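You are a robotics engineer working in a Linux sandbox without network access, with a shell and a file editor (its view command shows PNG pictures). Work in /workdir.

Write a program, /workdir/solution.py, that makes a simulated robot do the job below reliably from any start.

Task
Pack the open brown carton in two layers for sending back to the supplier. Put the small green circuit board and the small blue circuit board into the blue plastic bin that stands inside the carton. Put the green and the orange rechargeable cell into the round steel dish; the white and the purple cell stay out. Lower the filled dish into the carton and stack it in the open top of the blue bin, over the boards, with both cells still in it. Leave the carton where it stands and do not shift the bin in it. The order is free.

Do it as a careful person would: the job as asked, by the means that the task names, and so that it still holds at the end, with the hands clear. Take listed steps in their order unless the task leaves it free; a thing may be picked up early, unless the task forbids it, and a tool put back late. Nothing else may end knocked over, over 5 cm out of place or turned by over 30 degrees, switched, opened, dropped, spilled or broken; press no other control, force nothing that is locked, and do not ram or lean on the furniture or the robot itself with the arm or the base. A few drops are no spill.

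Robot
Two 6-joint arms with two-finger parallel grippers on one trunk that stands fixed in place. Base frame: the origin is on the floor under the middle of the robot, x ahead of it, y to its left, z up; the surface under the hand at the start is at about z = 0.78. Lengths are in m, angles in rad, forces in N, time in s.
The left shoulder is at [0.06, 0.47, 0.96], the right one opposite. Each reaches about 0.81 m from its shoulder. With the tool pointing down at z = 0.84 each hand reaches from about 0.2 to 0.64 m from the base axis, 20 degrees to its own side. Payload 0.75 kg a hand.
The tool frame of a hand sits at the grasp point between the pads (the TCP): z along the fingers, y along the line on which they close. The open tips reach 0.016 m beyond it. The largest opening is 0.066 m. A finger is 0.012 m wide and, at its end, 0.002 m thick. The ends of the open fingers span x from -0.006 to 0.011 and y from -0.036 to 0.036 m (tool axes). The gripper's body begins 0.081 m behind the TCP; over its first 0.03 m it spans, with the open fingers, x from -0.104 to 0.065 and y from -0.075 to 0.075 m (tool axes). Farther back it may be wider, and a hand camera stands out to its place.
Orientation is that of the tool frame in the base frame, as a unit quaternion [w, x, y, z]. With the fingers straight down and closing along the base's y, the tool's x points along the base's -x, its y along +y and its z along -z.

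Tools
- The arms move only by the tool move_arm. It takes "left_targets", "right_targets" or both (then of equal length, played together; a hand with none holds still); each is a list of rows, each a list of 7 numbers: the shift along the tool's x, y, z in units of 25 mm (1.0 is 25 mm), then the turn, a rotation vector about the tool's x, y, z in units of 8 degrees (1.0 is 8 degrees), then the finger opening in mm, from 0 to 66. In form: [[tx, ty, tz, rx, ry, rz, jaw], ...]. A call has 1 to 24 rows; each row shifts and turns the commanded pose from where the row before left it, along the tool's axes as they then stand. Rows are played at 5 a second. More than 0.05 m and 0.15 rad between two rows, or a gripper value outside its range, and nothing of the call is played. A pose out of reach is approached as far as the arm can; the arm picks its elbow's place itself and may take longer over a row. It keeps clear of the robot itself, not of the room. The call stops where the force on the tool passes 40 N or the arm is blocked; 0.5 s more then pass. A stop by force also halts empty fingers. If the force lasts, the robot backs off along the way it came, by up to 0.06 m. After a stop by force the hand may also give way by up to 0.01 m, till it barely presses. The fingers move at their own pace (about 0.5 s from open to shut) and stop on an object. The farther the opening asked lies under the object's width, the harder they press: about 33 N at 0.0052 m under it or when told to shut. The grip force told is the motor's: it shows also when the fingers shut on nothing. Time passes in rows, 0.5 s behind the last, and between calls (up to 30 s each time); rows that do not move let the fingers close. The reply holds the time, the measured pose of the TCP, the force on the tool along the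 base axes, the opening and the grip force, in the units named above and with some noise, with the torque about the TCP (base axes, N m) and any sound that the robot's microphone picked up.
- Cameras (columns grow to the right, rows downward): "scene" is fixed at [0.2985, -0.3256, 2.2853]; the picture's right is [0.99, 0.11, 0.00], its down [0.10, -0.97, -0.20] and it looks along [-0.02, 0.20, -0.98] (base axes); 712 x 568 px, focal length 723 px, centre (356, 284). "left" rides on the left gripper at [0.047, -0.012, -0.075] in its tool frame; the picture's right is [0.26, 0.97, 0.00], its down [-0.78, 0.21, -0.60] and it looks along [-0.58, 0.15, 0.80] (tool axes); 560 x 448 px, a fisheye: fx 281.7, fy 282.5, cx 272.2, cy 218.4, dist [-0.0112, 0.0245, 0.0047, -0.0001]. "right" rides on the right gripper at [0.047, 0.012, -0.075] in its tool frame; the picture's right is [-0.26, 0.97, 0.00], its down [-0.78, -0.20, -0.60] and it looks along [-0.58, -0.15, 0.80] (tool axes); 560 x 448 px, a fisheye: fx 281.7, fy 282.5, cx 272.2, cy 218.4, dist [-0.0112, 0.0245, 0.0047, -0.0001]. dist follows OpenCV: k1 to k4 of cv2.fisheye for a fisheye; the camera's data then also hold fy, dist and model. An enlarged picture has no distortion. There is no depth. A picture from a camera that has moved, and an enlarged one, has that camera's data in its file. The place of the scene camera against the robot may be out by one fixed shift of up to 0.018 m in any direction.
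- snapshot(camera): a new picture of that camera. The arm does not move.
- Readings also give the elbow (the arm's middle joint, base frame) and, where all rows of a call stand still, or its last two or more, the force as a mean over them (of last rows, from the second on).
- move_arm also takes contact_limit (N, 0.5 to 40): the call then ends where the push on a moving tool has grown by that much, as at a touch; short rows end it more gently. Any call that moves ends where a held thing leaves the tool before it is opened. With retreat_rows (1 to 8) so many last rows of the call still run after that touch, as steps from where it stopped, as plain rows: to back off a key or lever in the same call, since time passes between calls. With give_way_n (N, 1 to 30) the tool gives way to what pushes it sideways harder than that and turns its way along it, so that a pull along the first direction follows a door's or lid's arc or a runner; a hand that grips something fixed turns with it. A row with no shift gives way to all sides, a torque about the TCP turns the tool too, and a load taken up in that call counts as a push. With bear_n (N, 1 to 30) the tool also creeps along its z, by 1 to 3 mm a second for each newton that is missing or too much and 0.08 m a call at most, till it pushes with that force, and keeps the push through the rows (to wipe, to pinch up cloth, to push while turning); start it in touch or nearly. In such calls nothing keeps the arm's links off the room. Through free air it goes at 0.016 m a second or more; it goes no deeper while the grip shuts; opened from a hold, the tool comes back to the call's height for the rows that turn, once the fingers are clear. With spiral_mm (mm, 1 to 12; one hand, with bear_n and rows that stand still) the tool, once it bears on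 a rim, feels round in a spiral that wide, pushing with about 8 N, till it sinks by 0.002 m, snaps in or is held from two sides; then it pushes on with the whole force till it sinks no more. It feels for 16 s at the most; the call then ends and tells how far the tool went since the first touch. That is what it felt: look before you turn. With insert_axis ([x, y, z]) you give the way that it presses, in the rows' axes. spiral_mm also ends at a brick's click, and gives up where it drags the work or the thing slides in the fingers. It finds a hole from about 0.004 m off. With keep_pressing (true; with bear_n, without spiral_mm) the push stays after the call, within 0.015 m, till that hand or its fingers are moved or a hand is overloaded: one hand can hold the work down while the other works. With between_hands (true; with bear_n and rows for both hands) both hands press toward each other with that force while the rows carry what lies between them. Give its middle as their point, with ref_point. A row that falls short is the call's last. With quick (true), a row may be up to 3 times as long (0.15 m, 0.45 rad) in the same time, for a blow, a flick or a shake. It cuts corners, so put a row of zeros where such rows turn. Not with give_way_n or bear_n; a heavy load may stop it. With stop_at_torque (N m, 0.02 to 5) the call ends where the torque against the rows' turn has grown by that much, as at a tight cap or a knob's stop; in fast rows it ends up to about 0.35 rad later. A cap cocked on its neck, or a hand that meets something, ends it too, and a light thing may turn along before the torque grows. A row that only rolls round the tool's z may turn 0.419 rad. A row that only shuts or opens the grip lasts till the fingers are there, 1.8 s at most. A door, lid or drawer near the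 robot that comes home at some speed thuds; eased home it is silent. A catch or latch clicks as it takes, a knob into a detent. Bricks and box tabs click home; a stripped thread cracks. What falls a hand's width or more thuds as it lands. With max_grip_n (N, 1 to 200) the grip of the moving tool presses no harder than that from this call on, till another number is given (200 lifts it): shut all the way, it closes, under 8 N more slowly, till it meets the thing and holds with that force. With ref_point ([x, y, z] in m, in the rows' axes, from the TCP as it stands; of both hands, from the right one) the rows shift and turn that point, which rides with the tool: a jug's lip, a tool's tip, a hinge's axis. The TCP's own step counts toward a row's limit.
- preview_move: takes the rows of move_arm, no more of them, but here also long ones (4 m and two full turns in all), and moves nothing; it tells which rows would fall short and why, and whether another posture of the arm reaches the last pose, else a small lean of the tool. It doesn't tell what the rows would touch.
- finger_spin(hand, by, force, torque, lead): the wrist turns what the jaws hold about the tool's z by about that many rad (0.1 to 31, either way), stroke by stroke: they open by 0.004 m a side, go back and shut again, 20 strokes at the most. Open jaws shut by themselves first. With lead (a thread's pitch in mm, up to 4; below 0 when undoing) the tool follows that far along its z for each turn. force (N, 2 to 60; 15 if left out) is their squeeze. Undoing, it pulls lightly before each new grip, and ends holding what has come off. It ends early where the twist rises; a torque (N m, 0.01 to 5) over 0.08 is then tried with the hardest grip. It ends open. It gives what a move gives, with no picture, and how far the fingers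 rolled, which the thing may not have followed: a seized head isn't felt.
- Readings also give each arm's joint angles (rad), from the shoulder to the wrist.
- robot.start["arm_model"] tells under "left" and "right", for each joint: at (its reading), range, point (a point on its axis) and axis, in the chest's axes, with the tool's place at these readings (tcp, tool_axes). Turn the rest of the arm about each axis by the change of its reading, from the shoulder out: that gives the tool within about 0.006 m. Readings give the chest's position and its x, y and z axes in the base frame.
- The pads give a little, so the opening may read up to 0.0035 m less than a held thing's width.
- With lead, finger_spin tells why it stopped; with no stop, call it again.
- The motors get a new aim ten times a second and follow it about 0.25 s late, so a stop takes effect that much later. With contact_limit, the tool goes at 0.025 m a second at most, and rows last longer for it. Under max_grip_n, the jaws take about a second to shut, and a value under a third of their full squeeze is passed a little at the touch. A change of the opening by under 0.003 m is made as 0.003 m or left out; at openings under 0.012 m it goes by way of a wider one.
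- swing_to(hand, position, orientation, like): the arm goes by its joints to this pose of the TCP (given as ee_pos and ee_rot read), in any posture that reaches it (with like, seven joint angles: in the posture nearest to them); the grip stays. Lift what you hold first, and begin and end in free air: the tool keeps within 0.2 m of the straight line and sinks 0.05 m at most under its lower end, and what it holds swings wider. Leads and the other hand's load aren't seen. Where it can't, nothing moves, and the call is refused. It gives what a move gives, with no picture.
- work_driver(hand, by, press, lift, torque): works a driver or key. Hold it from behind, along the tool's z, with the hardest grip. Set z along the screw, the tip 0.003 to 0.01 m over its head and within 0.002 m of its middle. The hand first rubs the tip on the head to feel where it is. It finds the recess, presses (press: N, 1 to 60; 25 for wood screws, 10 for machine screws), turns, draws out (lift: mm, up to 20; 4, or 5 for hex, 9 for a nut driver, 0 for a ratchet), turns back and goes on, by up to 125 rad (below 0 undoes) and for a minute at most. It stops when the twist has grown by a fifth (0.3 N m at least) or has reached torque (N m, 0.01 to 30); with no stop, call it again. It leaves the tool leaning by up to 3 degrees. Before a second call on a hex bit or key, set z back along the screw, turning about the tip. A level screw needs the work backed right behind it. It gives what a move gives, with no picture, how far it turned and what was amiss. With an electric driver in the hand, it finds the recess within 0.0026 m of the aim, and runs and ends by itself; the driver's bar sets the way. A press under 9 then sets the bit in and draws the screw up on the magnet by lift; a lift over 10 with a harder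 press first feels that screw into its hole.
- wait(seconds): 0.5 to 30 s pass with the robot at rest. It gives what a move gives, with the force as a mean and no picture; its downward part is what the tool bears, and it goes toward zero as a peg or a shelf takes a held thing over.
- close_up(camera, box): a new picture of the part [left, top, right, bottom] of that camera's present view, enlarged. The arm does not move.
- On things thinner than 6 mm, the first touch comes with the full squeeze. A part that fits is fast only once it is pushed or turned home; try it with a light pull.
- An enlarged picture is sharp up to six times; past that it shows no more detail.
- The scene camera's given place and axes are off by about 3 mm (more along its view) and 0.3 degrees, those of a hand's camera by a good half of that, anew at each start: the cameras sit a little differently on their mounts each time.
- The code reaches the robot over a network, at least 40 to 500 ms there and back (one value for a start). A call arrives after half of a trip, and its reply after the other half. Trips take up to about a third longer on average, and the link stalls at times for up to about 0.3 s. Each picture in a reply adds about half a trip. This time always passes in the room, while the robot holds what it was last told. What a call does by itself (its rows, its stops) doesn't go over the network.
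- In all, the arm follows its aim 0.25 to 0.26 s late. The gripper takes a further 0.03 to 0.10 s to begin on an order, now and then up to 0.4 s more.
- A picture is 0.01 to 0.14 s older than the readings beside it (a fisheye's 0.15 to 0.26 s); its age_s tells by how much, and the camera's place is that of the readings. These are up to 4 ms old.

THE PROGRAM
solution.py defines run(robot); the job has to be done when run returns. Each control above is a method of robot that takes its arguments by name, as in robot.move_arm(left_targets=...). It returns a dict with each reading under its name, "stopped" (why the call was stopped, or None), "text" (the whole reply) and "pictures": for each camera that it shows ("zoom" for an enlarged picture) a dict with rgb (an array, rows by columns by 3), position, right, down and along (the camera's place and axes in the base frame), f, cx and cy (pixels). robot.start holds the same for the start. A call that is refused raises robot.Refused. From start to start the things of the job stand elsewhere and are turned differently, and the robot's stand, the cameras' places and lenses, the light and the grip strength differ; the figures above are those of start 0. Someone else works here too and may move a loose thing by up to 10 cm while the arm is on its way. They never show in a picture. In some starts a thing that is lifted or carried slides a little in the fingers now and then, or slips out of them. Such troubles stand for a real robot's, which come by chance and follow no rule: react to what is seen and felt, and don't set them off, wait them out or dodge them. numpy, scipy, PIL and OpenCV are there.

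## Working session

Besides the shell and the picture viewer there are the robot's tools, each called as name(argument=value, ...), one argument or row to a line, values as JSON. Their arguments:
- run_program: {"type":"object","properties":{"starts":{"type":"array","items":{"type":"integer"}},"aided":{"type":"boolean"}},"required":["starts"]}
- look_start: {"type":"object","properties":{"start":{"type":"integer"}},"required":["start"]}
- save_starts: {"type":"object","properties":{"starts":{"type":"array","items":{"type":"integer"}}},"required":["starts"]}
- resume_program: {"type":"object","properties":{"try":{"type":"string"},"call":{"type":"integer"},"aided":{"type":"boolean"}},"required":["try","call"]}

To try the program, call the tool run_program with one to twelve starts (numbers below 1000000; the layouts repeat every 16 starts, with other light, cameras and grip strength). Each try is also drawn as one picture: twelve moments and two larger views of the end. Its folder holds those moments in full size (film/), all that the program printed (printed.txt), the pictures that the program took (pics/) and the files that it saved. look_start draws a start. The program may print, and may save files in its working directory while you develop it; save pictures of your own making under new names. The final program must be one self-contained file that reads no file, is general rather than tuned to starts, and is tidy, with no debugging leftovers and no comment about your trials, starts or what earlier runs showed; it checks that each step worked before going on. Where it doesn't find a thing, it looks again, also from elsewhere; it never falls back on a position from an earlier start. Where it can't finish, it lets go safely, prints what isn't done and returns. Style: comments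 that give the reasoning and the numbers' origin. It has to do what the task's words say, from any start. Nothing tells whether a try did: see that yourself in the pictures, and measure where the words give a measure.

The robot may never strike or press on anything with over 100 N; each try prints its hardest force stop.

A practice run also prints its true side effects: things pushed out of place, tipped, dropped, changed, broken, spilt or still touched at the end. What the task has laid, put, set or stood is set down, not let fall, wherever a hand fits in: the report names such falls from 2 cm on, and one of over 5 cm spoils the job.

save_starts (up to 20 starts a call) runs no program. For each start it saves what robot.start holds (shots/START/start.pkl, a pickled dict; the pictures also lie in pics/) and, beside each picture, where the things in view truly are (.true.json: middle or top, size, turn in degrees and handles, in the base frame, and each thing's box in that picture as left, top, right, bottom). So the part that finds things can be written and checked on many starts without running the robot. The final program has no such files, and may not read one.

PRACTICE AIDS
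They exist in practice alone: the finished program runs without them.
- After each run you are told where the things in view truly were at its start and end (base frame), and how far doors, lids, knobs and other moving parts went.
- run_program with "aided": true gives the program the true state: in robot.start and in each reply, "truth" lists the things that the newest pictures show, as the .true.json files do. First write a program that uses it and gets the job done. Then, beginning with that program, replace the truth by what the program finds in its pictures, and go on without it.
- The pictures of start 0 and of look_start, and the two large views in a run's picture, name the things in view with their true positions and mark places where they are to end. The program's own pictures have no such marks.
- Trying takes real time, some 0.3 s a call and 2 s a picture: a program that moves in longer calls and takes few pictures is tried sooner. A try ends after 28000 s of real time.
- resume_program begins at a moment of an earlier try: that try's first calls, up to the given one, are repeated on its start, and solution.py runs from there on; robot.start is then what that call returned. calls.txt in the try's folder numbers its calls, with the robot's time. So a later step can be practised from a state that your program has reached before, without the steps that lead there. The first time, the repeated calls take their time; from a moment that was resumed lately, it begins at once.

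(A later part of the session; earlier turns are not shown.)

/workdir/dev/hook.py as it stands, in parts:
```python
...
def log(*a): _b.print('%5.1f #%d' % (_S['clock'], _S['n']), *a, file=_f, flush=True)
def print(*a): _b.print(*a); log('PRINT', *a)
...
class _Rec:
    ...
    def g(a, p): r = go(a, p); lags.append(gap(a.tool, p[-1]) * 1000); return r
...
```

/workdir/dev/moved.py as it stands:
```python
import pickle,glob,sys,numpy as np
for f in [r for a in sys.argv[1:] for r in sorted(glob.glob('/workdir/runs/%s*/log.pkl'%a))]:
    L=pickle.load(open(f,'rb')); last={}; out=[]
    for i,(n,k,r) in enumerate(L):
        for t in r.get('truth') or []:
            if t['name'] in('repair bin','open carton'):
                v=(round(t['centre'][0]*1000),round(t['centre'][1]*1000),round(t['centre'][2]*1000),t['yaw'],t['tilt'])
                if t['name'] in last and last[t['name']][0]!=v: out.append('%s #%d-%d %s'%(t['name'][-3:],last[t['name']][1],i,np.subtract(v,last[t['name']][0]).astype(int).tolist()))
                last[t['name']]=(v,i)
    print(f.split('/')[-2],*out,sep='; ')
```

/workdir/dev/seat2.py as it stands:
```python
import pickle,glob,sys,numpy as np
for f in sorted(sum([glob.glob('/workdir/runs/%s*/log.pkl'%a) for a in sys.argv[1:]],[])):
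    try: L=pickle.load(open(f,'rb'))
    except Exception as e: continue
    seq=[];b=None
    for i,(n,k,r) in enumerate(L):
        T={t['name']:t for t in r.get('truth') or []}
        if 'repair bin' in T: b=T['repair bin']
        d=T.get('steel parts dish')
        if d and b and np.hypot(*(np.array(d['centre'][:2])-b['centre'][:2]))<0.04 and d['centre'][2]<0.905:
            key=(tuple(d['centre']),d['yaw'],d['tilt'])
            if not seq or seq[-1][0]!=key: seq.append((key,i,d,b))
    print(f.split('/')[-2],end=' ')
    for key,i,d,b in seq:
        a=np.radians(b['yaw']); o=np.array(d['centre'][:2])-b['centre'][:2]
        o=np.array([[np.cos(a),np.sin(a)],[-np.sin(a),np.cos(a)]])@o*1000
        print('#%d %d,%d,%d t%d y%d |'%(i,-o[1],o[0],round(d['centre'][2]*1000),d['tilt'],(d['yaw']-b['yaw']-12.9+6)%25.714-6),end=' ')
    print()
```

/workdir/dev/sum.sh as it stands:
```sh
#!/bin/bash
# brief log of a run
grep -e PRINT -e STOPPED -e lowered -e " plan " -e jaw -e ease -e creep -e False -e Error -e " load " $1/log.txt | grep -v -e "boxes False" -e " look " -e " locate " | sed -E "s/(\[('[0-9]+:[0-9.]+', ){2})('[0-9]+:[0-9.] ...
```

run_program(
  starts=[120,121,122,123,124,125,126,127,128,129,130,131],
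  aided=true,
)

```text
start 120: the program ran to its end; ended at 329 s after 245 calls; force stops 0; side effects: none; picture: runs/033_start120/film.png
truly, at the start (base frame, m): green relay board middle [0.364, 0.327, 0.791], turned 123.0 degrees; repair bin middle [0.34, -0.001, 0.846], turned -86.0 degrees; burnt blue relay board middle [0.409, 0.183, 0.791], turned -15.0 degrees; green rechargeable cell middle [0.45, -0.225, 0.787], turned -73.0 degrees; screw dish top [0.285, -0.306, 0.794], turned 95.0 degrees; orange rechargeable cell middle [0.388, -0.165, 0.787], turned 109.0 degrees; steel parts dish middle [0.285, -0.306, 0.801], turned 95.0 degrees; open carton middle [0.34, 0.0, 0.87], turned -3.0 degrees; large blue capacitor middle [0.53, 0.17, 0.822], turned -90.0 degrees; fresh carbon filter cassette middle [0.55, -0.07, 0.787], turned -90.0 degrees; yellow capacitor discharger middle [0.541, 0.085, 0.788], turned -90.0 degrees; power transistor middle [0.507, 0.02, 0.782], turned -90.0 degrees; power transistor middle [0.537, 0.02, 0.782], turned -90.0 degrees; white rechargeable cell middle [0.58, -0.29, 0.787], turned -90.0 degrees; power transistor middle [0.567, 0.02, 0.782], turned -90.0 degrees; purple rechargeable cell middle [0.58, -0.33, 0.787], turned -90.0 degrees
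truly, at the end (base frame, m): green relay board middle [0.39, 0.016, 0.799], turned 95.0 degrees; repair bin middle [0.34, -0.001, 0.846], turned -86.0 degrees; burnt blue relay board middle [0.294, -0.017, 0.799], turned -87.0 degrees; green rechargeable cell middle [0.377, 0.016, 0.897], turned 23.0 degrees; screw dish top [0.344, -0.001, 0.889], turned 169.0 degrees; orange rechargeable cell middle [0.391, 0.019, 0.897], turned 22.0 degrees; steel parts dish middle [0.344, -0.001, 0.896], turned 169.0 degrees; red probe lead middle [0.337, 0.684, 0.787]; black probe lead middle [0.36, 0.711, 0.79]; flux brush middle [0.495, -0.453, 0.784], turned -90.0 degrees; soldering iron stand middle [0.575, 0.49, 0.808], turned -90.0 degrees; red test probe middle [0.569, 0.695, 0.785], turned -90.0 degrees; multimeter light button middle [0.48, 0.833, 0.81], slid to -0.0 (shut 0.0, open 0.002); soldering iron middle [0.586, 0.49, 0.823], turned -90.0 degrees
truly, parts that move: multimeter dial turns from 0 (shut) to 120 (open) degrees: 0 at the start, 0 to 0 on the way, 0 at the end; test fan rotor turns from 0 (shut) to 360 (open) degrees: 0 at the start, 0 to 0 on the way, 0 at the end; multimeter light button slides from 0 (shut) to 2 (open) mm: -0 at the start, -0 to -0 on the way, -0 at the end; voltage dial turns from 0 (shut) to 180 (open) degrees: 0 at the start, 0 to 0 on the way, 0 at the end; preheater dial turns from 0 (shut) to 140 (open) degrees: 0 at the start, 0 to 0 on the way, 0 at the end

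start 121: the program ran to its end; ended at 344 s after 249 calls; force stops 0; side effects: none; picture: runs/033_start121/film.png
truly, at the start (base frame, m): green relay board middle [0.238, 0.39, 0.791], turned 12.0 degrees; repair bin middle [0.34, 0.049, 0.846], turned -86.0 degrees; burnt blue relay board middle [0.393, 0.351, 0.791], turned -74.0 degrees; green rechargeable cell middle [0.407, -0.152, 0.787], turned 20.0 degrees; screw dish top [0.291, -0.303, 0.794], turned -180.0 degrees; orange rechargeable cell middle [0.331, -0.179, 0.787], turned -141.0 degrees; steel parts dish middle [0.291, -0.303, 0.801], turned -180.0 degrees; open carton middle [0.34, 0.05, 0.87], turned -3.0 degrees; large blue capacitor middle [0.53, 0.22, 0.822], turned -90.0 degrees; yellow capacitor discharger middle [0.541, 0.135, 0.788], turned -90.0 degrees; power transistor middle [0.507, 0.07, 0.782], turned -90.0 degrees; power transistor middle [0.537, 0.07, 0.782], turned -90.0 degrees; power transistor middle [0.567, 0.07, 0.782], turned -90.0 degrees; fresh carbon filter cassette middle [0.55, -0.02, 0.787], turned -90.0 degrees
truly, at the end (base frame, m): green relay board middle [0.296, 0.03, 0.799], turned -86.0 degrees; repair bin middle [0.34, 0.049, 0.846], turned -86.0 degrees; burnt blue relay board middle [0.391, 0.059, 0.799], turned 88.0 degrees; green rechargeable cell middle [0.354, 0.1, 0.892], turned -91.0 degrees; screw dish top [0.346, 0.049, 0.886], turned -45.0 degrees; orange rechargeable cell middle [0.343, -0.002, 0.893], turned -94.0 degrees; steel parts dish middle [0.346, 0.049, 0.893], turned -45.0 degrees; red probe lead middle [0.337, 0.734, 0.787]; black probe lead middle [0.36, 0.761, 0.79]; flux brush middle [0.495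, -0.403, 0.784], turned -90.0 degrees; soldering iron stand middle [0.575, 0.54, 0.808], turned -90.0 degrees
truly, parts that move: test fan rotor turns from 0 (shut) to 360 (open) degrees: 0 at the start, 0 to 0 on the way, 0 at the end; preheater dial turns from 0 (shut) to 140 (open) degrees: 0 at the start, 0 to 0 on the way, 0 at the end

start 122: the program ran to its end; ended at 372 s after 262 calls; force stops 0; side effects: none; picture: runs/033_start122/film.png
truly, at the start (base frame, m): green relay board middle [0.311, 0.305, 0.791], turned 174.0 degrees; repair bin middle [0.39, 0.049, 0.846], turned -86.0 degrees; burnt blue relay board middle [0.457, 0.335, 0.791], turned -28.0 degrees; green rechargeable cell middle [0.46, -0.163, 0.787], turned -3.0 degrees; screw dish top [0.323, -0.183, 0.794], turned -178.0 degrees; orange rechargeable cell middle [0.445, -0.322, 0.787], turned -108.0 degrees; steel parts dish middle [0.323, -0.183, 0.801], turned -178.0 degrees; open carton middle [0.39, 0.05, 0.87], turned -3.0 degrees; large blue capacitor middle [0.58, 0.22, 0.822], turned -90.0 degrees; yellow capacitor discharger middle [0.591, 0.135, 0.788], turned -90.0 degrees; power transistor middle [0.557, 0.07, 0.782], turned -90.0 degrees; power transistor middle [0.587, 0.07, 0.782], turned -90.0 degrees; power transistor middle [0.617, 0.07, 0.782], turned -90.0 degrees
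truly, at the end (base frame, m): green relay board middle [0.343, 0.032, 0.799], turned -86.0 degrees; repair bin middle [0.39, 0.049, 0.846], turned -86.0 degrees; burnt blue relay board middle [0.433, 0.063, 0.799], turned 95.0 degrees; green rechargeable cell middle [0.433, 0.053, 0.895], turned -85.0 degrees; screw dish top [0.396, 0.049, 0.888], turned -16.0 degrees; orange rechargeable cell middle [0.432, 0.084, 0.895], turned -138.0 degrees; steel parts dish middle [0.396, 0.049, 0.895], turned -16.0 degrees; red probe lead middle [0.387, 0.734, 0.787]; black probe lead middle [0.41, 0.761, 0.79]; flux brush middle [0.545, -0.403, 0.784], turned -90.0 degrees
truly, parts that move: test fan rotor turns from 0 (shut) to 360 (open) degrees: 0 at the start, 0 to 0 on the way, 0 at the end; soldering temperature dial turns from 0 (shut) to 180 (open) degrees: 0 at the start, 0 to 0 on the way, 0 at the end; power supply switch slides from 0 (shut) to 12 (open) mm: -0 at the start, -0 to -0 on the way, -0 at the end; soldering station switch slides from 0 (shut) to 12 (open) mm: -0 at the start, -0 to -0 on the way, -0 at the end; preheater dial turns from 0 (shut) to 140 (open) degrees: 0 at the start, 0 to 0 on the way, 0 at the end
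Setback: the blue board is not where it was

start 123: the program ran to its end; ended at 345 s after 243 calls; force stops 0; side effects: none; picture: runs/033_start123/film.png
truly, at the start (base frame, m): green relay board middle [0.327, 0.302, 0.791], turned -136.0 degrees; repair bin middle [0.34, -0.001, 0.846], turned -86.0 degrees; burnt blue relay board middle [0.451, 0.304, 0.791], turned 82.0 degrees; green rechargeable cell middle [0.395, -0.174, 0.787], turned 177.0 degrees; screw dish top [0.266, -0.252, 0.794], turned 15.0 degrees; orange rechargeable cell middle [0.458, -0.305, 0.787], turned 68.0 degrees; steel parts dish middle [0.266, -0.252, 0.801], turned 15.0 degrees; open carton middle [0.34, 0.0, 0.87], turned -3.0 degrees; large blue capacitor middle [0.53, 0.17, 0.822], turned -90.0 degrees; power transistor middle [0.507, 0.02, 0.782], turned -90.0 degrees; yellow capacitor discharger middle [0.541, 0.085, 0.788], turned -90.0 degrees; power transistor middle [0.537, 0.02, 0.782], turned -90.0 degrees; fresh carbon filter cassette middle [0.55, -0.07, 0.787], turned -90.0 degrees; power transistor middle [0.567, 0.02, 0.782], turned -90.0 degrees
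truly, at the end (base frame, m): green relay board middle [0.293, -0.018, 0.799], turned -85.0 degrees; repair bin middle [0.34, -0.001, 0.846], turned -86.0 degrees; green rechargeable cell middle [0.37, -0.046, 0.896], turned 118.0 degrees; screw dish top [0.345, -0.001, 0.889], turned 166.0 degrees; orange rechargeable cell middle [0.379, -0.023, 0.895], turned 106.0 degrees; steel parts dish middle [0.345, -0.001, 0.896], turned 166.0 degrees; red probe lead middle [0.337, 0.684, 0.787]; black probe lead middle [0.36, 0.711, 0.79]; flux brush middle [0.495, -0.453, 0.784], turned -90.0 degrees; soldering iron stand middle [0.575, 0.49, 0.808], turned -90.0 degrees; red test probe middle [0.569, 0.695, 0.785], turned -90.0 degrees; multimeter dial middle [0.443, 0.86, 0.812], turned to 0.0 degrees (shut 0.0, open 120.0); soldering iron middle [0.586, 0.49, 0.823], turned -90.0 degrees; long-nose pliers middle [0.324, 0.891, 0.786], turned -90.0 degrees; black test probe middle [0.569, 0.725, 0.785], turned -90.0 degrees
truly, parts that move: multimeter dial turns from 0 (shut) to 120 (open) degrees: 0 at the start, 0 to 0 on the way, 0 at the end; test fan rotor turns from 0 (shut) to 360 (open) degrees: 0 at the start, 0 to 0 on the way, 0 at the end; multimeter light button slides from 0 (shut) to 2 (open) mm: -0 at the start, -0 to -0 on the way, -0 at the end; power supply switch slides from 0 (shut) to 12 (open) mm: -0 at the start, -0 to -0 on the way, -0 at the end; soldering temperature dial turns from 0 (shut) to 180 (open) degrees: 0 at the start, 0 to 0 on the way, 0 at the end; voltage dial turns from 0 (shut) to 180 (open) degrees: 0 at the start, 0 to 0 on the way, 0 at the end; charger spring contact slides from 0 (shut) to 4 (open) mm: -0 at the start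, -0 to -0 on the way, -0 at the end; preheater dial turns from 0 (shut) to 140 (open) degrees: 0 at the start, 0 to 0 on the way, 0 at the end

start 124: the program ran to its end; ended at 566 s after 310 calls; force stops 1, the hardest at 40 N; side effects: none; picture: runs/033_start124/film.png
truly, at the start (base frame, m): green relay board middle [0.297, 0.372, 0.791], turned 9.0 degrees; repair bin middle [0.34, 0.049, 0.846], turned -86.0 degrees; burnt blue relay board middle [0.426, 0.229, 0.791], turned 0.0 degrees; green rechargeable cell middle [0.433, -0.288, 0.787], turned 91.0 degrees; screw dish top [0.28, -0.29, 0.794], turned 150.0 degrees; orange rechargeable cell middle [0.45, -0.2, 0.787], turned -84.0 degrees; steel parts dish middle [0.28, -0.29, 0.801], turned 150.0 degrees; open carton middle [0.34, 0.05, 0.87], turned -3.0 degrees; power transistor middle [0.506, 0.07, 0.782], turned -90.0 degrees; large blue capacitor middle [0.53, 0.22, 0.822], turned -90.0 degrees; yellow capacitor discharger middle [0.541, 0.135, 0.788], turned -90.0 degrees; power transistor middle [0.536, 0.07, 0.782], turned -90.0 degrees; fresh carbon filter cassette middle [0.55, -0.02, 0.787], turned -90.0 degrees; power transistor middle [0.566, 0.07, 0.782], turned -90.0 degrees
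truly, at the end (base frame, m): green relay board middle [0.297, 0.035, 0.799], turned -87.0 degrees; repair bin middle [0.34, 0.049, 0.846], turned -86.0 degrees; burnt blue relay board middle [0.393, 0.069, 0.799], turned 95.0 degrees; green rechargeable cell middle [0.386, 0.041, 0.893], turned 18.0 degrees; screw dish top [0.344, 0.049, 0.89], turned 43.0 degrees; orange rechargeable cell middle [0.393, 0.066, 0.893], turned -162.0 degrees; steel parts dish middle [0.344, 0.049, 0.897], turned 43.0 degrees; red probe lead middle [0.337, 0.734, 0.787]; black probe lead middle [0.36, 0.761, 0.79]; flux brush middle [0.495, -0.403, 0.784], turned -90.0 degrees; soldering iron stand middle [0.575, 0.54, 0.808], turned -90.0 degrees
truly, parts that move: test fan rotor turns from 0 (shut) to 360 (open) degrees: 0 at the start, 0 to 0 on the way, 0 at the end; preheater dial turns from 0 (shut) to 140 (open) degrees: 0 at the start, 0 to 0 on the way, 0 at the end
Setback: the right hand is blocked
Setback: the dish slipped out of the fingers
Setback: the dish slipped out of the fingers

start 125: the program ran to its end; ended at 400 s after 262 calls; force stops 0; side effects: none; picture: runs/033_start125/film.png
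truly, at the start (base frame, m): green relay board middle [0.264, 0.406, 0.791], turned -95.0 degrees; repair bin middle [0.34, 0.099, 0.846], turned -86.0 degrees; burnt blue relay board middle [0.408, 0.402, 0.791], turned -112.0 degrees; green rechargeable cell middle [0.428, -0.039, 0.787], turned -95.0 degrees; screw dish top [0.328, -0.231, 0.794], turned 89.0 degrees; orange rechargeable cell middle [0.455, -0.253, 0.787], turned -110.0 degrees; steel parts dish middle [0.328, -0.231, 0.801], turned 89.0 degrees; open carton middle [0.34, 0.1, 0.87], turned -3.0 degrees; large blue capacitor middle [0.53, 0.27, 0.822], turned -90.0 degrees; yellow capacitor discharger middle [0.541, 0.185, 0.788], turned -90.0 degrees; power transistor middle [0.506, 0.12, 0.782], turned -90.0 degrees; power transistor middle [0.536, 0.12, 0.782], turned -90.0 degrees; fresh carbon filter cassette middle [0.55, 0.03, 0.787], turned -90.0 degrees; power transistor middle [0.566, 0.12, 0.782], turned -90.0 degrees; white rechargeable cell middle [0.58, -0.19, 0.787], turned -90.0 degrees
truly, at the end (base frame, m): green relay board middle [0.393, 0.118, 0.799], turned 96.0 degrees; repair bin middle [0.34, 0.099, 0.846], turned -86.0 degrees; burnt blue relay board middle [0.291, 0.082, 0.799], turned -87.0 degrees; green rechargeable cell middle [0.338, 0.149, 0.896], turned 98.0 degrees; screw dish top [0.345, 0.098, 0.89], turned 144.0 degrees; orange rechargeable cell middle [0.35, 0.047, 0.897], turned -84.0 degrees; steel parts dish middle [0.345, 0.098, 0.897], turned 144.0 degrees; red probe lead middle [0.337, 0.784, 0.787]; soldering iron stand middle [0.575, 0.59, 0.808], turned -90.0 degrees; flux brush middle [0.495, -0.353, 0.784], turned -90.0 degrees
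truly, parts that move: test fan rotor turns from 0 (shut) to 360 (open) degrees: 0 at the start, 0 to 0 on the way, 0 at the end; preheater dial turns from 0 (shut) to 140 (open) degrees: 0 at the start, 0 to 0 on the way, 0 at the end
Setback: the green board is not where it was
Setback: the blue board slipped out of the fingers

start 126: the program ran to its end; ended at 366 s after 260 calls; force stops 0; side effects: none; picture: runs/033_start126/film.png
truly, at the start (base frame, m): green relay board middle [0.369, 0.323, 0.791], turned 75.0 degrees; repair bin middle [0.34, -0.001, 0.846], turned -86.0 degrees; burnt blue relay board middle [0.382, 0.179, 0.791], turned 23.0 degrees; green rechargeable cell middle [0.421, -0.163, 0.787], turned 166.0 degrees; screw dish top [0.282, -0.204, 0.794], turned -89.0 degrees; orange rechargeable cell middle [0.382, -0.351, 0.787], turned -87.0 degrees; steel parts dish middle [0.282, -0.204, 0.801], turned -89.0 degrees; open carton middle [0.34, 0.0, 0.87], turned -3.0 degrees; large blue capacitor middle [0.53, 0.17, 0.822], turned -90.0 degrees; fresh carbon filter cassette middle [0.55, -0.07, 0.787], turned -90.0 degrees; power transistor middle [0.507, 0.02, 0.782], turned -90.0 degrees; yellow capacitor discharger middle [0.541, 0.085, 0.788], turned -90.0 degrees; white rechargeable cell middle [0.58, -0.29, 0.787], turned -90.0 degrees; power transistor middle [0.537, 0.02, 0.782], turned -90.0 degrees; purple rechargeable cell middle [0.58, -0.33, 0.787], turned -90.0 degrees
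truly, at the end (base frame, m): green relay board middle [0.302, 0.004, 0.799], turned 94.0 degrees; repair bin middle [0.34, -0.001, 0.846], turned -86.0 degrees; burnt blue relay board middle [0.398, -0.021, 0.799], turned -177.0 degrees; green rechargeable cell middle [0.371, 0.032, 0.895], turned -89.0 degrees; screw dish top [0.345, -0.001, 0.889], turned 92.0 degrees; orange rechargeable cell middle [0.352, 0.05, 0.896], turned -104.0 degrees; steel parts dish middle [0.345, -0.001, 0.896], turned 92.0 degrees; red probe lead middle [0.337, 0.684, 0.787]; black probe lead middle [0.36, 0.711, 0.79]; flux brush middle [0.495, -0.453, 0.784], turned -90.0 degrees; soldering iron stand middle [0.575, 0.49, 0.808], turned -90.0 degrees
truly, parts that move: multimeter dial turns from 0 (shut) to 120 (open) degrees: 0 at the start, 0 to 0 on the way, 0 at the end; test fan rotor turns from 0 (shut) to 360 (open) degrees: 0 at the start, 0 to 0 on the way, 0 at the end; multimeter light button slides from 0 (shut) to 2 (open) mm: -0 at the start, -0 to -0 on the way, -0 at the end; charger spring contact slides from 0 (shut) to 4 (open) mm: -0 at the start, -0 to -0 on the way, -0 at the end; preheater dial turns from 0 (shut) to 140 (open) degrees: 0 at the start, 0 to 0 on the way, 0 at the end
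Setback: the blue board is not where it was

start 127: the program ran to its end; ended at 389 s after 282 calls; force stops 0; side effects: none; picture: runs/033_start127/film.png
truly, at the start (base frame, m): green relay board middle [0.271, 0.331, 0.791], turned -5.0 degrees; repair bin middle [0.34, 0.099, 0.846], turned -86.0 degrees; burnt blue relay board middle [0.428, 0.42, 0.791], turned 86.0 degrees; green rechargeable cell middle [0.414, -0.052, 0.787], turned 161.0 degrees; screw dish top [0.261, -0.175, 0.794], turned 7.0 degrees; orange rechargeable cell middle [0.393, -0.178, 0.787], turned 37.0 degrees; steel parts dish middle [0.261, -0.175, 0.801], turned 7.0 degrees; open carton middle [0.34, 0.1, 0.87], turned -3.0 degrees; large blue capacitor middle [0.53, 0.27, 0.822], turned -90.0 degrees; power transistor middle [0.506, 0.12, 0.782], turned -90.0 degrees; yellow capacitor discharger middle [0.541, 0.185, 0.788], turned -90.0 degrees; power transistor middle [0.536, 0.12, 0.782], turned -90.0 degrees; power transistor middle [0.566, 0.12, 0.782], turned -90.0 degrees; fresh carbon filter cassette middle [0.55, 0.03, 0.787], turned -90.0 degrees; white rechargeable cell middle [0.58, -0.19, 0.787], turned -90.0 degrees
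truly, at the end (base frame, m): green relay board middle [0.294, 0.081, 0.799], turned -85.0 degrees; repair bin middle [0.34, 0.099, 0.846], turned -86.0 degrees; burnt blue relay board middle [0.367, 0.115, 0.799], turned 94.0 degrees; green rechargeable cell middle [0.379, 0.099, 0.894], turned 102.0 degrees; screw dish top [0.342, 0.1, 0.888], turned 152.0 degrees; orange rechargeable cell middle [0.376, 0.082, 0.894], turned -81.0 degrees; steel parts dish middle [0.342, 0.1, 0.895], turned 152.0 degrees; red probe lead middle [0.337, 0.784, 0.787]; black probe lead middle [0.36, 0.811, 0.79]; flux brush middle [0.495, -0.353, 0.784], turned -90.0 degrees; soldering iron stand middle [0.575, 0.59, 0.808], turned -90.0 degrees
truly, parts that move: test fan rotor turns from 0 (shut) to 360 (open) degrees: 0 at the start, 0 to 0 on the way, 0 at the end; power supply switch slides from 0 (shut) to 12 (open) mm: -0 at the start, -0 to -0 on the way, -0 at the end; voltage dial turns from 0 (shut) to 180 (open) degrees: 0 at the start, 0 to 0 on the way, 0 at the end; soldering temperature dial turns from 0 (shut) to 180 (open) degrees: 0 at the start, 0 to 0 on the way, 0 at the end; preheater dial turns from 0 (shut) to 140 (open) degrees: 0 at the start, 0 to 0 on the way, 0 at the end

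start 128: the program ran to its end; ended at 343 s after 228 calls; force stops 0; side effects: none; picture: runs/033_start128/film.png
truly, at the start (base frame, m): green relay board middle [0.314, 0.347, 0.791], turned -4.0 degrees; repair bin middle [0.34, -0.001, 0.846], turned -86.0 degrees; burnt blue relay board middle [0.329, 0.251, 0.791], turned -24.0 degrees; green rechargeable cell middle [0.43, -0.322, 0.787], turned 18.0 degrees; screw dish top [0.271, -0.313, 0.794], turned -88.0 degrees; orange rechargeable cell middle [0.44, -0.437, 0.787], turned 31.0 degrees; steel parts dish middle [0.271, -0.313, 0.801], turned -88.0 degrees; open carton middle [0.34, 0.0, 0.87], turned -3.0 degrees; power transistor middle [0.506, 0.02, 0.782], turned -90.0 degrees; large blue capacitor middle [0.53, 0.17, 0.822], turned -90.0 degrees; yellow capacitor discharger middle [0.541, 0.085, 0.788], turned -90.0 degrees; white rechargeable cell middle [0.58, -0.29, 0.787], turned -90.0 degrees; power transistor middle [0.536, 0.02, 0.782], turned -90.0 degrees; flux brush middle [0.495, -0.453, 0.784], turned -90.0 degrees; purple rechargeable cell middle [0.58, -0.33, 0.787], turned -90.0 degrees; fresh carbon filter cassette middle [0.55, -0.07, 0.787], turned -90.0 degrees
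truly, at the end (base frame, m): green relay board middle [0.388, 0.016, 0.799], turned 96.0 degrees; repair bin middle [0.34, -0.001, 0.846], turned -86.0 degrees; burnt blue relay board middle [0.294, -0.015, 0.799], turned -87.0 degrees; green rechargeable cell middle [0.385, 0.001, 0.896], turned 17.0 degrees; screw dish top [0.346, 0.0, 0.89], turned -10.0 degrees; orange rechargeable cell middle [0.394, 0.017, 0.896], turned -163.0 degrees; steel parts dish middle [0.346, 0.0, 0.897], turned -10.0 degrees; red probe lead middle [0.337, 0.684, 0.787]; black probe lead middle [0.36, 0.711, 0.79]; flux brush middle [0.495, -0.453, 0.784], turned -90.0 degrees; soldering iron stand middle [0.575, 0.49, 0.808], turned -90.0 degrees; red test probe middle [0.569, 0.695, 0.785], turned -90.0 degrees; black test probe middle [0.569, 0.725, 0.785], turned -90.0 degrees
truly, parts that move: multimeter dial turns from 0 (shut) to 120 (open) degrees: 0 at the start, 0 to 0 on the way, 0 at the end; test fan rotor turns from 0 (shut) to 360 (open) degrees: 0 at the start, 0 to 0 on the way, 0 at the end; multimeter light button slides from 0 (shut) to 2 (open) mm: -0 at the start, -0 to -0 on the way, -0 at the end; preheater dial turns from 0 (shut) to 140 (open) degrees: 0 at the start, 0 to 0 on the way, 0 at the end

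start 129: the program ran to its end; ended at 450 s after 268 calls; force stops 0; side effects: none; picture: runs/033_start129/film.png
truly, at the start (base frame, m): green relay board middle [0.287, 0.187, 0.791], turned 34.0 degrees; repair bin middle [0.34, -0.001, 0.846], turned -86.0 degrees; burnt blue relay board middle [0.407, 0.324, 0.791], turned -127.0 degrees; green rechargeable cell middle [0.413, -0.321, 0.787], turned -180.0 degrees; screw dish top [0.276, -0.261, 0.794], turned -111.0 degrees; orange rechargeable cell middle [0.385, -0.396, 0.787], turned 130.0 degrees; steel parts dish middle [0.276, -0.261, 0.801], turned -111.0 degrees; open carton middle [0.34, 0.0, 0.87], turned -3.0 degrees; power transistor middle [0.507, 0.02, 0.782], turned -90.0 degrees; large blue capacitor middle [0.53, 0.17, 0.822], turned -90.0 degrees; yellow capacitor discharger middle [0.541, 0.085, 0.788], turned -90.0 degrees; power transistor middle [0.537, 0.02, 0.782], turned -90.0 degrees; fresh carbon filter cassette middle [0.55, -0.07, 0.787], turned -90.0 degrees; power transistor middle [0.567, 0.02, 0.782], turned -90.0 degrees; white rechargeable cell middle [0.58, -0.29, 0.787], turned -90.0 degrees; purple rechargeable cell middle [0.58, -0.33, 0.787], turned -90.0 degrees
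truly, at the end (base frame, m): green relay board middle [0.299, -0.019, 0.799], turned -84.0 degrees; repair bin middle [0.34, -0.001, 0.846], turned -86.0 degrees; burnt blue relay board middle [0.392, 0.017, 0.799], turned 95.0 degrees; green rechargeable cell middle [0.384, 0.002, 0.889], turned -64.0 degrees; screw dish top [0.345, 0.0, 0.886], turned 57.0 degrees; orange rechargeable cell middle [0.379, 0.017, 0.89], turned 111.0 degrees; steel parts dish middle [0.345, -0.001, 0.892], turned 57.0 degrees; red probe lead middle [0.337, 0.684, 0.787]; black probe lead middle [0.36, 0.711, 0.79]; flux brush middle [0.495, -0.453, 0.784], turned -90.0 degrees; soldering iron stand middle [0.575, 0.49, 0.808], turned -90.0 degrees; red test probe middle [0.569, 0.695, 0.785], turned -90.0 degrees; long-nose pliers middle [0.324, 0.891, 0.786], turned -90.0 degrees
truly, parts that move: multimeter dial turns from 0 (shut) to 120 (open) degrees: 0 at the start, 0 to 0 on the way, 0 at the end; test fan rotor turns from 0 (shut) to 360 (open) degrees: 0 at the start, 0 to 0 on the way, 0 at the end; multimeter light button slides from 0 (shut) to 2 (open) mm: -0 at the start, -0 to -0 on the way, -0 at the end; preheater dial turns from 0 (shut) to 140 (open) degrees: 0 at the start, 0 to 0 on the way, 0 at the end
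Setback: the bin is not where it was

start 130: the program ran to its end; ended at 517 s after 311 calls; force stops 0; side effects: none; picture: runs/033_start130/film.png
truly, at the start (base frame, m): green relay board middle [0.255, 0.315, 0.791], turned -40.0 degrees; repair bin middle [0.34, -0.001, 0.846], turned -86.0 degrees; burnt blue relay board middle [0.437, 0.321, 0.791], turned 167.0 degrees; green rechargeable cell middle [0.457, -0.245, 0.787], turned -63.0 degrees; screw dish top [0.27, -0.335, 0.794], turned 16.0 degrees; orange rechargeable cell middle [0.441, -0.401, 0.787], turned -179.0 degrees; steel parts dish middle [0.27, -0.335, 0.801], turned 16.0 degrees; open carton middle [0.34, 0.0, 0.87], turned -3.0 degrees; large blue capacitor middle [0.53, 0.17, 0.822], turned -90.0 degrees; power transistor middle [0.506, 0.02, 0.782], turned -90.0 degrees; yellow capacitor discharger middle [0.541, 0.085, 0.788], turned -90.0 degrees; white rechargeable cell middle [0.58, -0.29, 0.787], turned -90.0 degrees; purple rechargeable cell middle [0.58, -0.33, 0.787], turned -90.0 degrees; flux brush middle [0.495, -0.453, 0.784], turned -90.0 degrees; power transistor middle [0.536, 0.02, 0.782], turned -90.0 degrees; fresh carbon filter cassette middle [0.55, -0.07, 0.787], turned -90.0 degrees
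truly, at the end (base frame, m): green relay board middle [0.296, -0.012, 0.799], turned -86.0 degrees; repair bin middle [0.34, -0.001, 0.846], turned -86.0 degrees; burnt blue relay board middle [0.383, 0.012, 0.799], turned 92.0 degrees; green rechargeable cell middle [0.382, 0.002, 0.894], turned -57.0 degrees; screw dish top [0.345, 0.0, 0.89], turned 92.0 degrees; orange rechargeable cell middle [0.395, 0.011, 0.893], turned 14.0 degrees; steel parts dish middle [0.345, 0.0, 0.896], turned 92.0 degrees; red probe lead middle [0.337, 0.684, 0.787]; flux brush middle [0.495, -0.453, 0.784], turned -90.0 degrees; soldering iron stand middle [0.575, 0.49, 0.808], turned -90.0 degrees
truly, parts that move: multimeter dial turns from 0 (shut) to 120 (open) degrees: 0 at the start, 0 to 0 on the way, 0 at the end; test fan rotor turns from 0 (shut) to 360 (open) degrees: 0 at the start, 0 to 0 on the way, 0 at the end; multimeter light button slides from 0 (shut) to 2 (open) mm: -0 at the start, -0 to -0 on the way, -0 at the end; preheater dial turns from 0 (shut) to 140 (open) degrees: 0 at the start, 0 to 0 on the way, 0 at the end; charger spring contact slides from 0 (shut) to 4 (open) mm: -0 at the start, -0 to -0 on the way, -0 at the end
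Setback: the green board does not hang in the hand as it should
Setback: the green board does not hang in the hand as it should
Setback: the blue board does not hang in the hand as it should

start 131: the program ran to its end; ended at 326 s after 229 calls; force stops 0; side effects: none; picture: runs/033_start131/film.png
truly, at the start (base frame, m): green relay board middle [0.257, 0.336, 0.791], turned 67.0 degrees; repair bin middle [0.34, -0.001, 0.846], turned -86.0 degrees; burnt blue relay board middle [0.326, 0.234, 0.791], turned -8.0 degrees; green rechargeable cell middle [0.425, -0.183, 0.787], turned -83.0 degrees; screw dish top [0.261, -0.229, 0.794], turned 4.0 degrees; orange rechargeable cell middle [0.433, -0.407, 0.787], turned 155.0 degrees; steel parts dish middle [0.261, -0.229, 0.801], turned 4.0 degrees; open carton middle [0.34, 0.0, 0.87], turned -3.0 degrees; large blue capacitor middle [0.53, 0.17, 0.822], turned -90.0 degrees; power transistor middle [0.507, 0.02, 0.782], turned -90.0 degrees; yellow capacitor discharger middle [0.541, 0.085, 0.788], turned -90.0 degrees; power transistor middle [0.537, 0.02, 0.782], turned -90.0 degrees; power transistor middle [0.567, 0.02, 0.782], turned -90.0 degrees; fresh carbon filter cassette middle [0.55, -0.07, 0.787], turned -90.0 degrees
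truly, at the end (base frame, m): green relay board middle [0.296, 0.011, 0.799], turned 95.0 degrees; repair bin middle [0.34, -0.001, 0.846], turned -86.0 degrees; burnt blue relay board middle [0.384, 0.017, 0.799], turned 94.0 degrees; green rechargeable cell middle [0.367, 0.039, 0.896], turned 84.0 degrees; screw dish top [0.349, 0.0, 0.889], turned 169.0 degrees; orange rechargeable cell middle [0.334, 0.049, 0.897], turned 109.0 degrees; steel parts dish middle [0.349, 0.0, 0.896], turned 169.0 degrees; red probe lead middle [0.337, 0.684, 0.787]; black probe lead middle [0.36, 0.711, 0.79]; flux brush middle [0.495, -0.453, 0.784], turned -90.0 degrees; soldering iron stand middle [0.575, 0.49, 0.808], turned -90.0 degrees; long-nose pliers middle [0.324, 0.891, 0.786], turned -90.0 degrees; multimeter dial middle [0.443, 0.86, 0.812], turned to 0.0 degrees (shut 0.0, open 120.0)
truly, parts that move: multimeter dial turns from 0 (shut) to 120 (open) degrees: 0 at the start, 0 to 0 on the way, 0 at the end; test fan rotor turns from 0 (shut) to 360 (open) degrees: 0 at the start, 0 to 0 on the way, 0 at the end; multimeter light button slides from 0 (shut) to 2 (open) mm: -0 at the start, -0 to -0 on the way, -0 at the end; preheater dial turns from 0 (shut) to 140 (open) degrees: 0 at the start, 0 to 0 on the way, 0 at the end; charger spring contact slides from 0 (shut) to 4 (open) mm: -0 at the start, -0 to -0 on the way, -0 at the end
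```

```bash
cd /workdir && python dev/seat2.py 033 | cut -c1-200; python dev/moved.py 033 | grep ';'; grep "locate blue board bin" runs/033_start123/log.txt | tail -1 | cut -c1-160; dev/sum.sh runs/033_start124 190 | awk '/plan take the dish/{f=1} f' | head -50
```

```text
033_start120 #204 -3,0,902 t6 y10 | #205 -2,0,896 t4 y10 | #230 -3,0,896 t1 y10 | 
033_start121 #208 -6,0,901 t7 y3 | #209 -3,0,894 t7 y2 | #210 -4,0,893 t5 y2 | #234 -5,0,893 t2 y2 | 
033_start122 #219 -2,0,901 t7 y5 | #220 -3,0,895 t6 y5 | #245 -5,0,895 t1 y5 | 
033_start123 #204 -3,0,903 t7 y6 | #205 -3,0,896 t5 y7 | #228 -3,0,896 t3 y7 | #229 -4,0,896 t1 y7 | 
033_start124 #287 -3,0,903 t7 y13 | #288 -3,0,897 t6 y13 | #289 -3,0,897 t4 y12 | #290 -3,0,897 t4 y13 | 
033_start125 #242 -5,0,900 t6 y11 | #243 -4,1,897 t3 y11 | 
033_start126 #219 -5,0,903 t8 y10 | #220 -4,0,897 t7 y10 | #221 -3,0,897 t6 y10 | #244 -4,0,896 t3 y10 | 
033_start127 #244 -2,1,902 t7 y19 | #245 0,0,895 t6 y19 | #268 -1,0,895 t2 y19 | #269 -2,0,895 t1 y19 | 
033_start128 #208 -4,0,904 t6 y11 | #209 -5,0,897 t4 y11 | #210 -6,0,897 t2 y11 | #211 -6,0,897 t1 y11 | 
033_start129 #250 -3,0,898 t7 y1 | #251 -5,0,896 t7 y1 | #252 -5,0,894 t7 y1 | #253 -5,0,892 t4 y1 | #254 -4,0,892 t4 y1 | 
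033_start130 #292 -4,0,903 t5 y10 | #293 -5,0,897 t4 y10 | #294 -5,0,896 t4 y10 | 
033_start131 #208 -7,0,904 t4 y10 | #209 -9,0,896 t2 y10 | 
338.5 #239   locate blue board bin False ['46:0.24', '54:0.30', '45:0.36']  true [379.  -5. 799.] yaw -86.0 tilt 0 z [0.788, 0.81]
324.6 #184 plan take the dish [ 329.6 -243.2  810.9] yaw 137 tilt 21.0 open 26 clear [24.8 86.4] strain -0.67
339.5 #189 creep [1.6 1.7 0.8]
343.5 #192 creep [2.2 0.4]
345.0 #193 creep [0.5]
345.0 #193 lowered [-0.4  0.  -0.1] [4.0, 4.7, 5.7]
346.9 #194 jaw 0 0.004
349.4 #196   load True ['109:0.90', '110:0.89', ..] held [  1.7 -53.2  52.9] [ 277.7 -291.4  807.9] yaw 1 tilt 0.4 true [ 282. -291.  829.] yaw 153.0 tilt 0 z [0.807, 0.85]
354.8 #198   load True ['107:0.33', '104:0.97'] held [  0.5 -51.9  58.1] [ 278.8 -291.9  999.4] yaw 2 tilt 3.1 true [ 283. -292. 1020.] yaw 156.0 tilt 3 z [0.994, 1.046]
354.8 #198 plan set the dish down [276.9  46.3 912.6] yaw -88 tilt 16.3 open 15 clear [ 9.7 21.5] strain -0.29
366.9 #201   load True ['104:0.84', '102:0.85', ..] held [  1.6 -52.7  58.6] [344.8  50.4 997.8] yaw 136 tilt 4.1 true [ 347.   52. 1018.] yaw -69.0 tilt 4 z [0.989, 1.046]
369.4 #202 STOPPED stopped in row 4 (right hand): the force on the tool passed its limit at 40 N (the readings are from after the stop); the commanded pose is now the me
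369.4 #202 creep [2.7]
369.4 #202 PRINT Setback: the right hand is blocked
389.0 #207 creep [1.9 0.7]
390.8 #208 creep [5.]
393.6 #210 lowered [-0.1  2.7  1.5] [-4.8, -4.1, 19.9]
395.5 #211 jaw 0.0154 0.0162
402.2 #219 plan take the dish [ 255.  -230.6  810.9] yaw -156 tilt 21.0 open 26 clear [69.7 13. ] strain -0.59
417.2 #224 creep [1.7 0.7 1.1]
421.2 #227 creep [1.  0.7]
423.0 #228 creep [0.3]
423.0 #228 lowered [ 0.  -0.3  0. ] [0.7, 4.5, 6.8]
424.8 #229 jaw 0 0.0036
427.4 #231   load True ['116:0.64', '119:0.84', ..] held [  9.1 -54.7  52.7] [ 272.1 -298.9  809.1] yaw -2 tilt 0.6 true [ 275. -298.  830.] yaw 152.0 tilt 1 z [0.808, 0.853]
431.3 #232 STOPPED stopped in row 9 (right hand): the held thing left the tool; the commanded pose is now the measured one
431.3 #232 PRINT Setback: the dish slipped out of the fingers
433.3 #233 jaw 0.011 0.0109
436.9 #240 plan take the dish [ 325.1 -239.   810.9] yaw 105 tilt 21.0 open 26 clear [40.7 87. ] strain -0.68
451.8 #245 creep [1.2 1.  1.4]
455.8 #248 creep [0.6 0.8]
457.5 #249 creep [1.2]
457.5 #249 lowered [-1.  -0.3  0.5] [3.9, 2.6, 6.4]
459.4 #250 jaw 0 0.0025
461.9 #252   load True ['111:0.41', '108:0.98'] held [  0.5 -53.7  53. ] [ 253.9 -255.   806.7] yaw 1 tilt 1.9 true [ 260. -254.  828.] yaw 155.0 tilt 2 z [0.804, 0.851]
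465.2 #253 STOPPED stopped in row 7 (right hand): the held thing left the tool; the commanded pose is now the measured one
465.2 #253 PRINT Setback: the dish slipped out of the fingers
467.0 #254 jaw 0.011 0.0109
470.8 #261 plan take the dish [ 298.4 -308.3  810.9] yaw 24 tilt 21.0 open 26 clear [29. 28.] strain -0.20
488.0 #266 creep [2.8 0.4 0.7]
492.0 #269 creep [1.2 1.3]
493.7 #270 creep [0.6]
493.7 #270 lowered [-0.4  0.2 -0.3] [4.4, -0.1, 6.9]
495.6 #271 jaw 0 0.0025
498.2 #273   load True ['115:0.90', '115:0.90', ..] held [  5.  -53.5  51.1] [ 269.2 -245.2  807.6] yaw 0 tilt 0.7 true [ 275. -244.  828.] yaw 153.0 tilt 1 z [0.805, 0.85]
503.6 #275   load True ['113:0.80', '114:0.83', ..] held [  5.6 -53.8  53.8] [ 268. -245. 1003.] yaw -0 tilt 0.6 true [ 274. -246. 1026.] yaw 153.0 tilt 1 z [1.004, 1.048]
503.6 #275 plan set the dish down [274.7  49.3 910.7] yaw -86 tilt 13.9 open 14 clear [10.1 22.8] strain -0.23
524.9 #280   load True ['112:0.40', '114:0.47', ..] held [  5.6 -50.4  62.8] [343.5  56.  985.8] yaw -111 tilt 9.0 true [ 347.   55. 1006.] yaw 43.0 tilt 9 z [0.97, 1.042]
535.2 #285 creep [6.5 0.6 6.1 1.1 1.3]
535.2 #286   load True ['110:0.62', '109:0.64', ..] held [  5.2 -47.4  66.3] [338.4  49.2 891.4] yaw -110 tilt 9.4 true [342.  50. 912.] yaw 43.0 tilt 10 z [0.873, 0.951]
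537.5 #287 creep [1.2]
```

```bash
cd /workdir && cat > dev/stops.py <<'E'
exec(open('/workdir/dev/lib.py').read())
for f in [r for a in sys.argv[1:] for r in sorted(glob.glob('/workdir/runs/%s*/log.pkl'%a))]:
    L=pickle.load(open(f,'rb')); big=[]; g=[]
    for i,(n,k,r) in enumerate(L):
        if n!='move_arm': continue
        s='left' if 'left_targets' in k else 'right'; F=np.linalg.norm(r[s+'_wrist_force']); el=r[s+'_joint angles'][3]
        if k[s+'_targets'][0][6]==0 and r[s+'_opening']<0.006 and s=='right': g.append(r[s+'_grasp_force'])
        if r['stopped']: print('   STOP',f.split('/')[-2],i,s,len(k[s+'_targets']),np.array(r[s+'_ee_pos'])*1000,'el %.2f F %.0f'%(el,F),r['stopped'][:14],r['stopped'][30:62])
        elif F>30: big.append('%s#%d %.0fN el%.2f'%(s[0],i,F,el))
    print(f.split('/')[-2],'grip %.0f'%np.median(g or [0]),*big[:6],sep=' | ')
E
python dev/stops.py 028 029 030 033 | cut -c1-190 | grep -v -E "^0[0-9]+_start[0-9]+ \| grip [0-9]+$"; python dev/stops.py 033 | grep -o "start1[0-9]* | grip [0-9]*" | tr '\n' ' '
```

```text
028_start100 | grip 25 | r#198 30N el1.05 | l#227 32N el0.67 | l#229 34N el0.79 | l#230 34N el0.85 | l#231 32N el0.92 | l#233 30N el0.98
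028_start101 | grip 33 | l#80 32N el0.70 | l#82 34N el0.83 | l#83 32N el0.93 | l#84 30N el0.99
028_start102 | grip 21 | l#36 31N el0.67 | l#38 33N el0.81 | l#39 31N el0.89 | l#78 32N el0.69 | l#83 31N el0.74 | l#224 31N el0.70
028_start103 | grip 27 | l#36 32N el0.69 | l#38 34N el0.78 | l#225 33N el0.68 | l#227 34N el0.80 | l#232 30N el0.96 | l#239 31N el1.00
028_start104 | grip 28 | l#37 32N el0.70 | l#39 30N el0.81 | l#41 30N el0.98 | l#79 31N el0.69 | l#80 32N el0.68 | l#82 31N el0.70
028_start105 | grip 33 | l#93 31N el0.70 | r#213 30N el1.03
028_start106 | grip 24 | l#77 30N el0.72 | r#107 32N el0.78 | r#194 35N el0.76 | r#196 37N el0.77 | r#200 33N el0.90 | r#201 34N el0.99
029_start108 | grip 33 | l#45 33N el0.69 | l#47 35N el0.79 | l#48 32N el0.86 | r#207 33N el1.03 | r#208 31N el1.11 | r#252 32N el0.77
029_start109 | grip 33 | l#98 31N el2.04 | l#99 37N el2.04 | r#244 35N el0.79 | r#245 34N el0.86
029_start110 | grip 23 | l#37 33N el0.67 | l#80 32N el0.67 | l#82 32N el0.70 | l#84 32N el0.71 | l#85 31N el0.71 | l#87 33N el0.68
029_start111 | grip 29 | r#109 32N el0.70 | r#201 39N el0.78 | r#202 34N el0.86 | r#207 32N el1.02 | r#230 33N el0.71 | r#232 34N el0.80
029_start112 | grip 33 | l#48 31N el0.73 | l#50 30N el0.75 | l#56 33N el0.69 | l#90 31N el0.73 | l#92 33N el0.85 | l#93 31N el0.92
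029_start113 | grip 33 | l#36 34N el0.68 | l#44 31N el0.78 | l#85 34N el0.73 | l#87 35N el0.83
029_start114 | grip 32 | l#39 36N el0.67 | l#41 35N el0.70 | l#45 31N el0.71 | l#80 36N el0.68 | l#82 35N el0.75 | l#83 34N el0.84
029_start115 | grip 33 | l#38 32N el0.72 | l#44 31N el0.84 | l#86 33N el0.70 | l#88 33N el0.81 | l#89 31N el0.90
   STOP 029_start116 219 right 18 [ 346.2 -161.7  918.5] el 1.36 F 8 stopped in row  the held thing left the tool; t
029_start116 | grip 28 | l#103 32N el0.71 | l#105 32N el0.70 | l#106 31N el0.74 | l#107 33N el0.86 | r#246 30N el1.03
029_start117 | grip 33 | l#87 34N el0.67 | l#89 32N el0.80 | r#207 32N el1.02
029_start118 | grip 33 | l#36 31N el0.70 | l#38 34N el0.77 | l#39 31N el0.89 | l#78 31N el0.72 | l#81 32N el0.71 | l#82 32N el0.70
029_start119 | grip 33 | l#82 33N el0.80
030_start101 | grip 33 | l#79 33N el0.72 | l#81 34N el0.85 | l#82 31N el0.96 | r#196 31N el0.91 | r#197 38N el0.70 | r#199 39N el0.81
030_start106 | grip 24 | r#109 33N el0.75 | r#194 35N el0.75 | r#197 35N el0.75 | r#198 34N el0.73 | r#207 36N el0.91 | r#208 35N el0.94
030_start108 | grip 33 | l#80 32N el0.71 | l#82 34N el0.79 | r#196 37N el0.73 | r#197 35N el0.73 | r#208 30N el1.05 | r#210 32N el0.82
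   STOP 030_start109 39 left 2 [280.2 379.5 807. ] el 2.53 F 3 stopped in row the force on the tool passed its
030_start109 | grip 33 | l#38 32N el2.53 | r#224 32N el0.73 | r#228 30N el0.73 | r#230 33N el0.72 | r#231 32N el0.70 | r#233 37N el0.76
030_start110 | grip 23 | l#37 31N el0.68 | l#81 32N el0.67 | l#91 33N el0.78 | r#201 33N el0.89 | r#203 32N el0.99 | r#204 32N el1.07
030_start111 | grip 29 | r#107 32N el0.72 | r#193 31N el0.85 | r#194 34N el0.72 | r#199 31N el0.72 | r#200 36N el0.72 | r#202 40N el0.79
033_start120 | grip 33 | l#37 31N el0.73 | l#42 30N el0.75 | l#43 30N el0.76 | l#44 31N el0.73 | l#80 32N el0.70 | l#82 34N el0.81
033_start121 | grip 33 | l#79 31N el0.68 | l#81 33N el0.77 | l#82 30N el0.87 | r#200 32N el0.73
033_start122 | grip 27 | r#121 31N el0.82 | r#206 35N el0.75 | r#209 33N el0.75 | r#217 33N el0.79 | r#219 38N el0.86 | r#220 36N el0.89
033_start123 | grip 33 | l#38 32N el0.82
   STOP 033_start124 202 right 5 [ 275.2   52.9 1021.6] el 0.76 F 24 stopped in row  the force on the tool passed it
   STOP 033_start124 232 right 18 [ 255.4 -223.1  940.1] el 1.96 F 2 stopped in row  the held thing left the tool; t
   STOP 033_start124 253 right 18 [ 325.3 -234.6  908.6] el 1.73 F 3 stopped in row  the held thing left the tool; t
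033_start124 | grip 21 | l#80 31N el0.79 | r#200 37N el0.69 | r#278 31N el1.02 | r#279 40N el0.66 | r#287 34N el1.01 | r#288 31N el1.03
   STOP 033_start125 92 left 11 [419.8 376.6 978.6] el 1.77 F 2 stopped in row the held thing left the tool; th
033_start125 | grip 23 | r#233 33N el0.73 | r#235 32N el0.76 | r#238 32N el0.76 | r#240 31N el0.73 | r#242 33N el0.71 | r#244 32N el0.77
033_start126 | grip 20 | l#91 31N el0.69 | r#212 31N el1.05 | r#213 30N el1.13
033_start127 | grip 33 | r#129 31N el0.78 | r#236 33N el0.72 | r#240 36N el0.73 | r#241 36N el0.73 | r#242 37N el0.71 | r#248 35N el0.78
033_start128 | grip 27 | l#39 33N el0.70 | l#43 31N el0.74 | l#47 32N el0.70 | l#49 32N el0.80 | l#82 32N el0.73 | l#84 31N el0.79
033_start129 | grip 25 | l#36 31N el0.70 | l#37 32N el0.69 | l#39 31N el0.76 | l#85 31N el0.74 | l#86 33N el0.73 | l#87 34N el0.70
033_start130 | grip 33 | l#38 39N el2.38 | l#74 35N el2.13 | l#98 35N el0.69 | l#100 36N el0.79 | l#101 31N el0.89 | l#167 35N el0.69
033_start131 | grip 33 | l#37 32N el0.69 | l#44 30N el0.78 | l#79 32N el0.70 | l#84 33N el0.75 | l#85 32N el0.74 | l#91 30N el0.74
start120 | grip 33 start121 | grip 33 start122 | grip 27 start123 | grip 33 start124 | grip 21 start125 | grip 23 start126 | grip 20 start127 | grip 33 start128 | grip 27 start129 | grip 25 start130 | grip 33 start131 | grip 33 
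```

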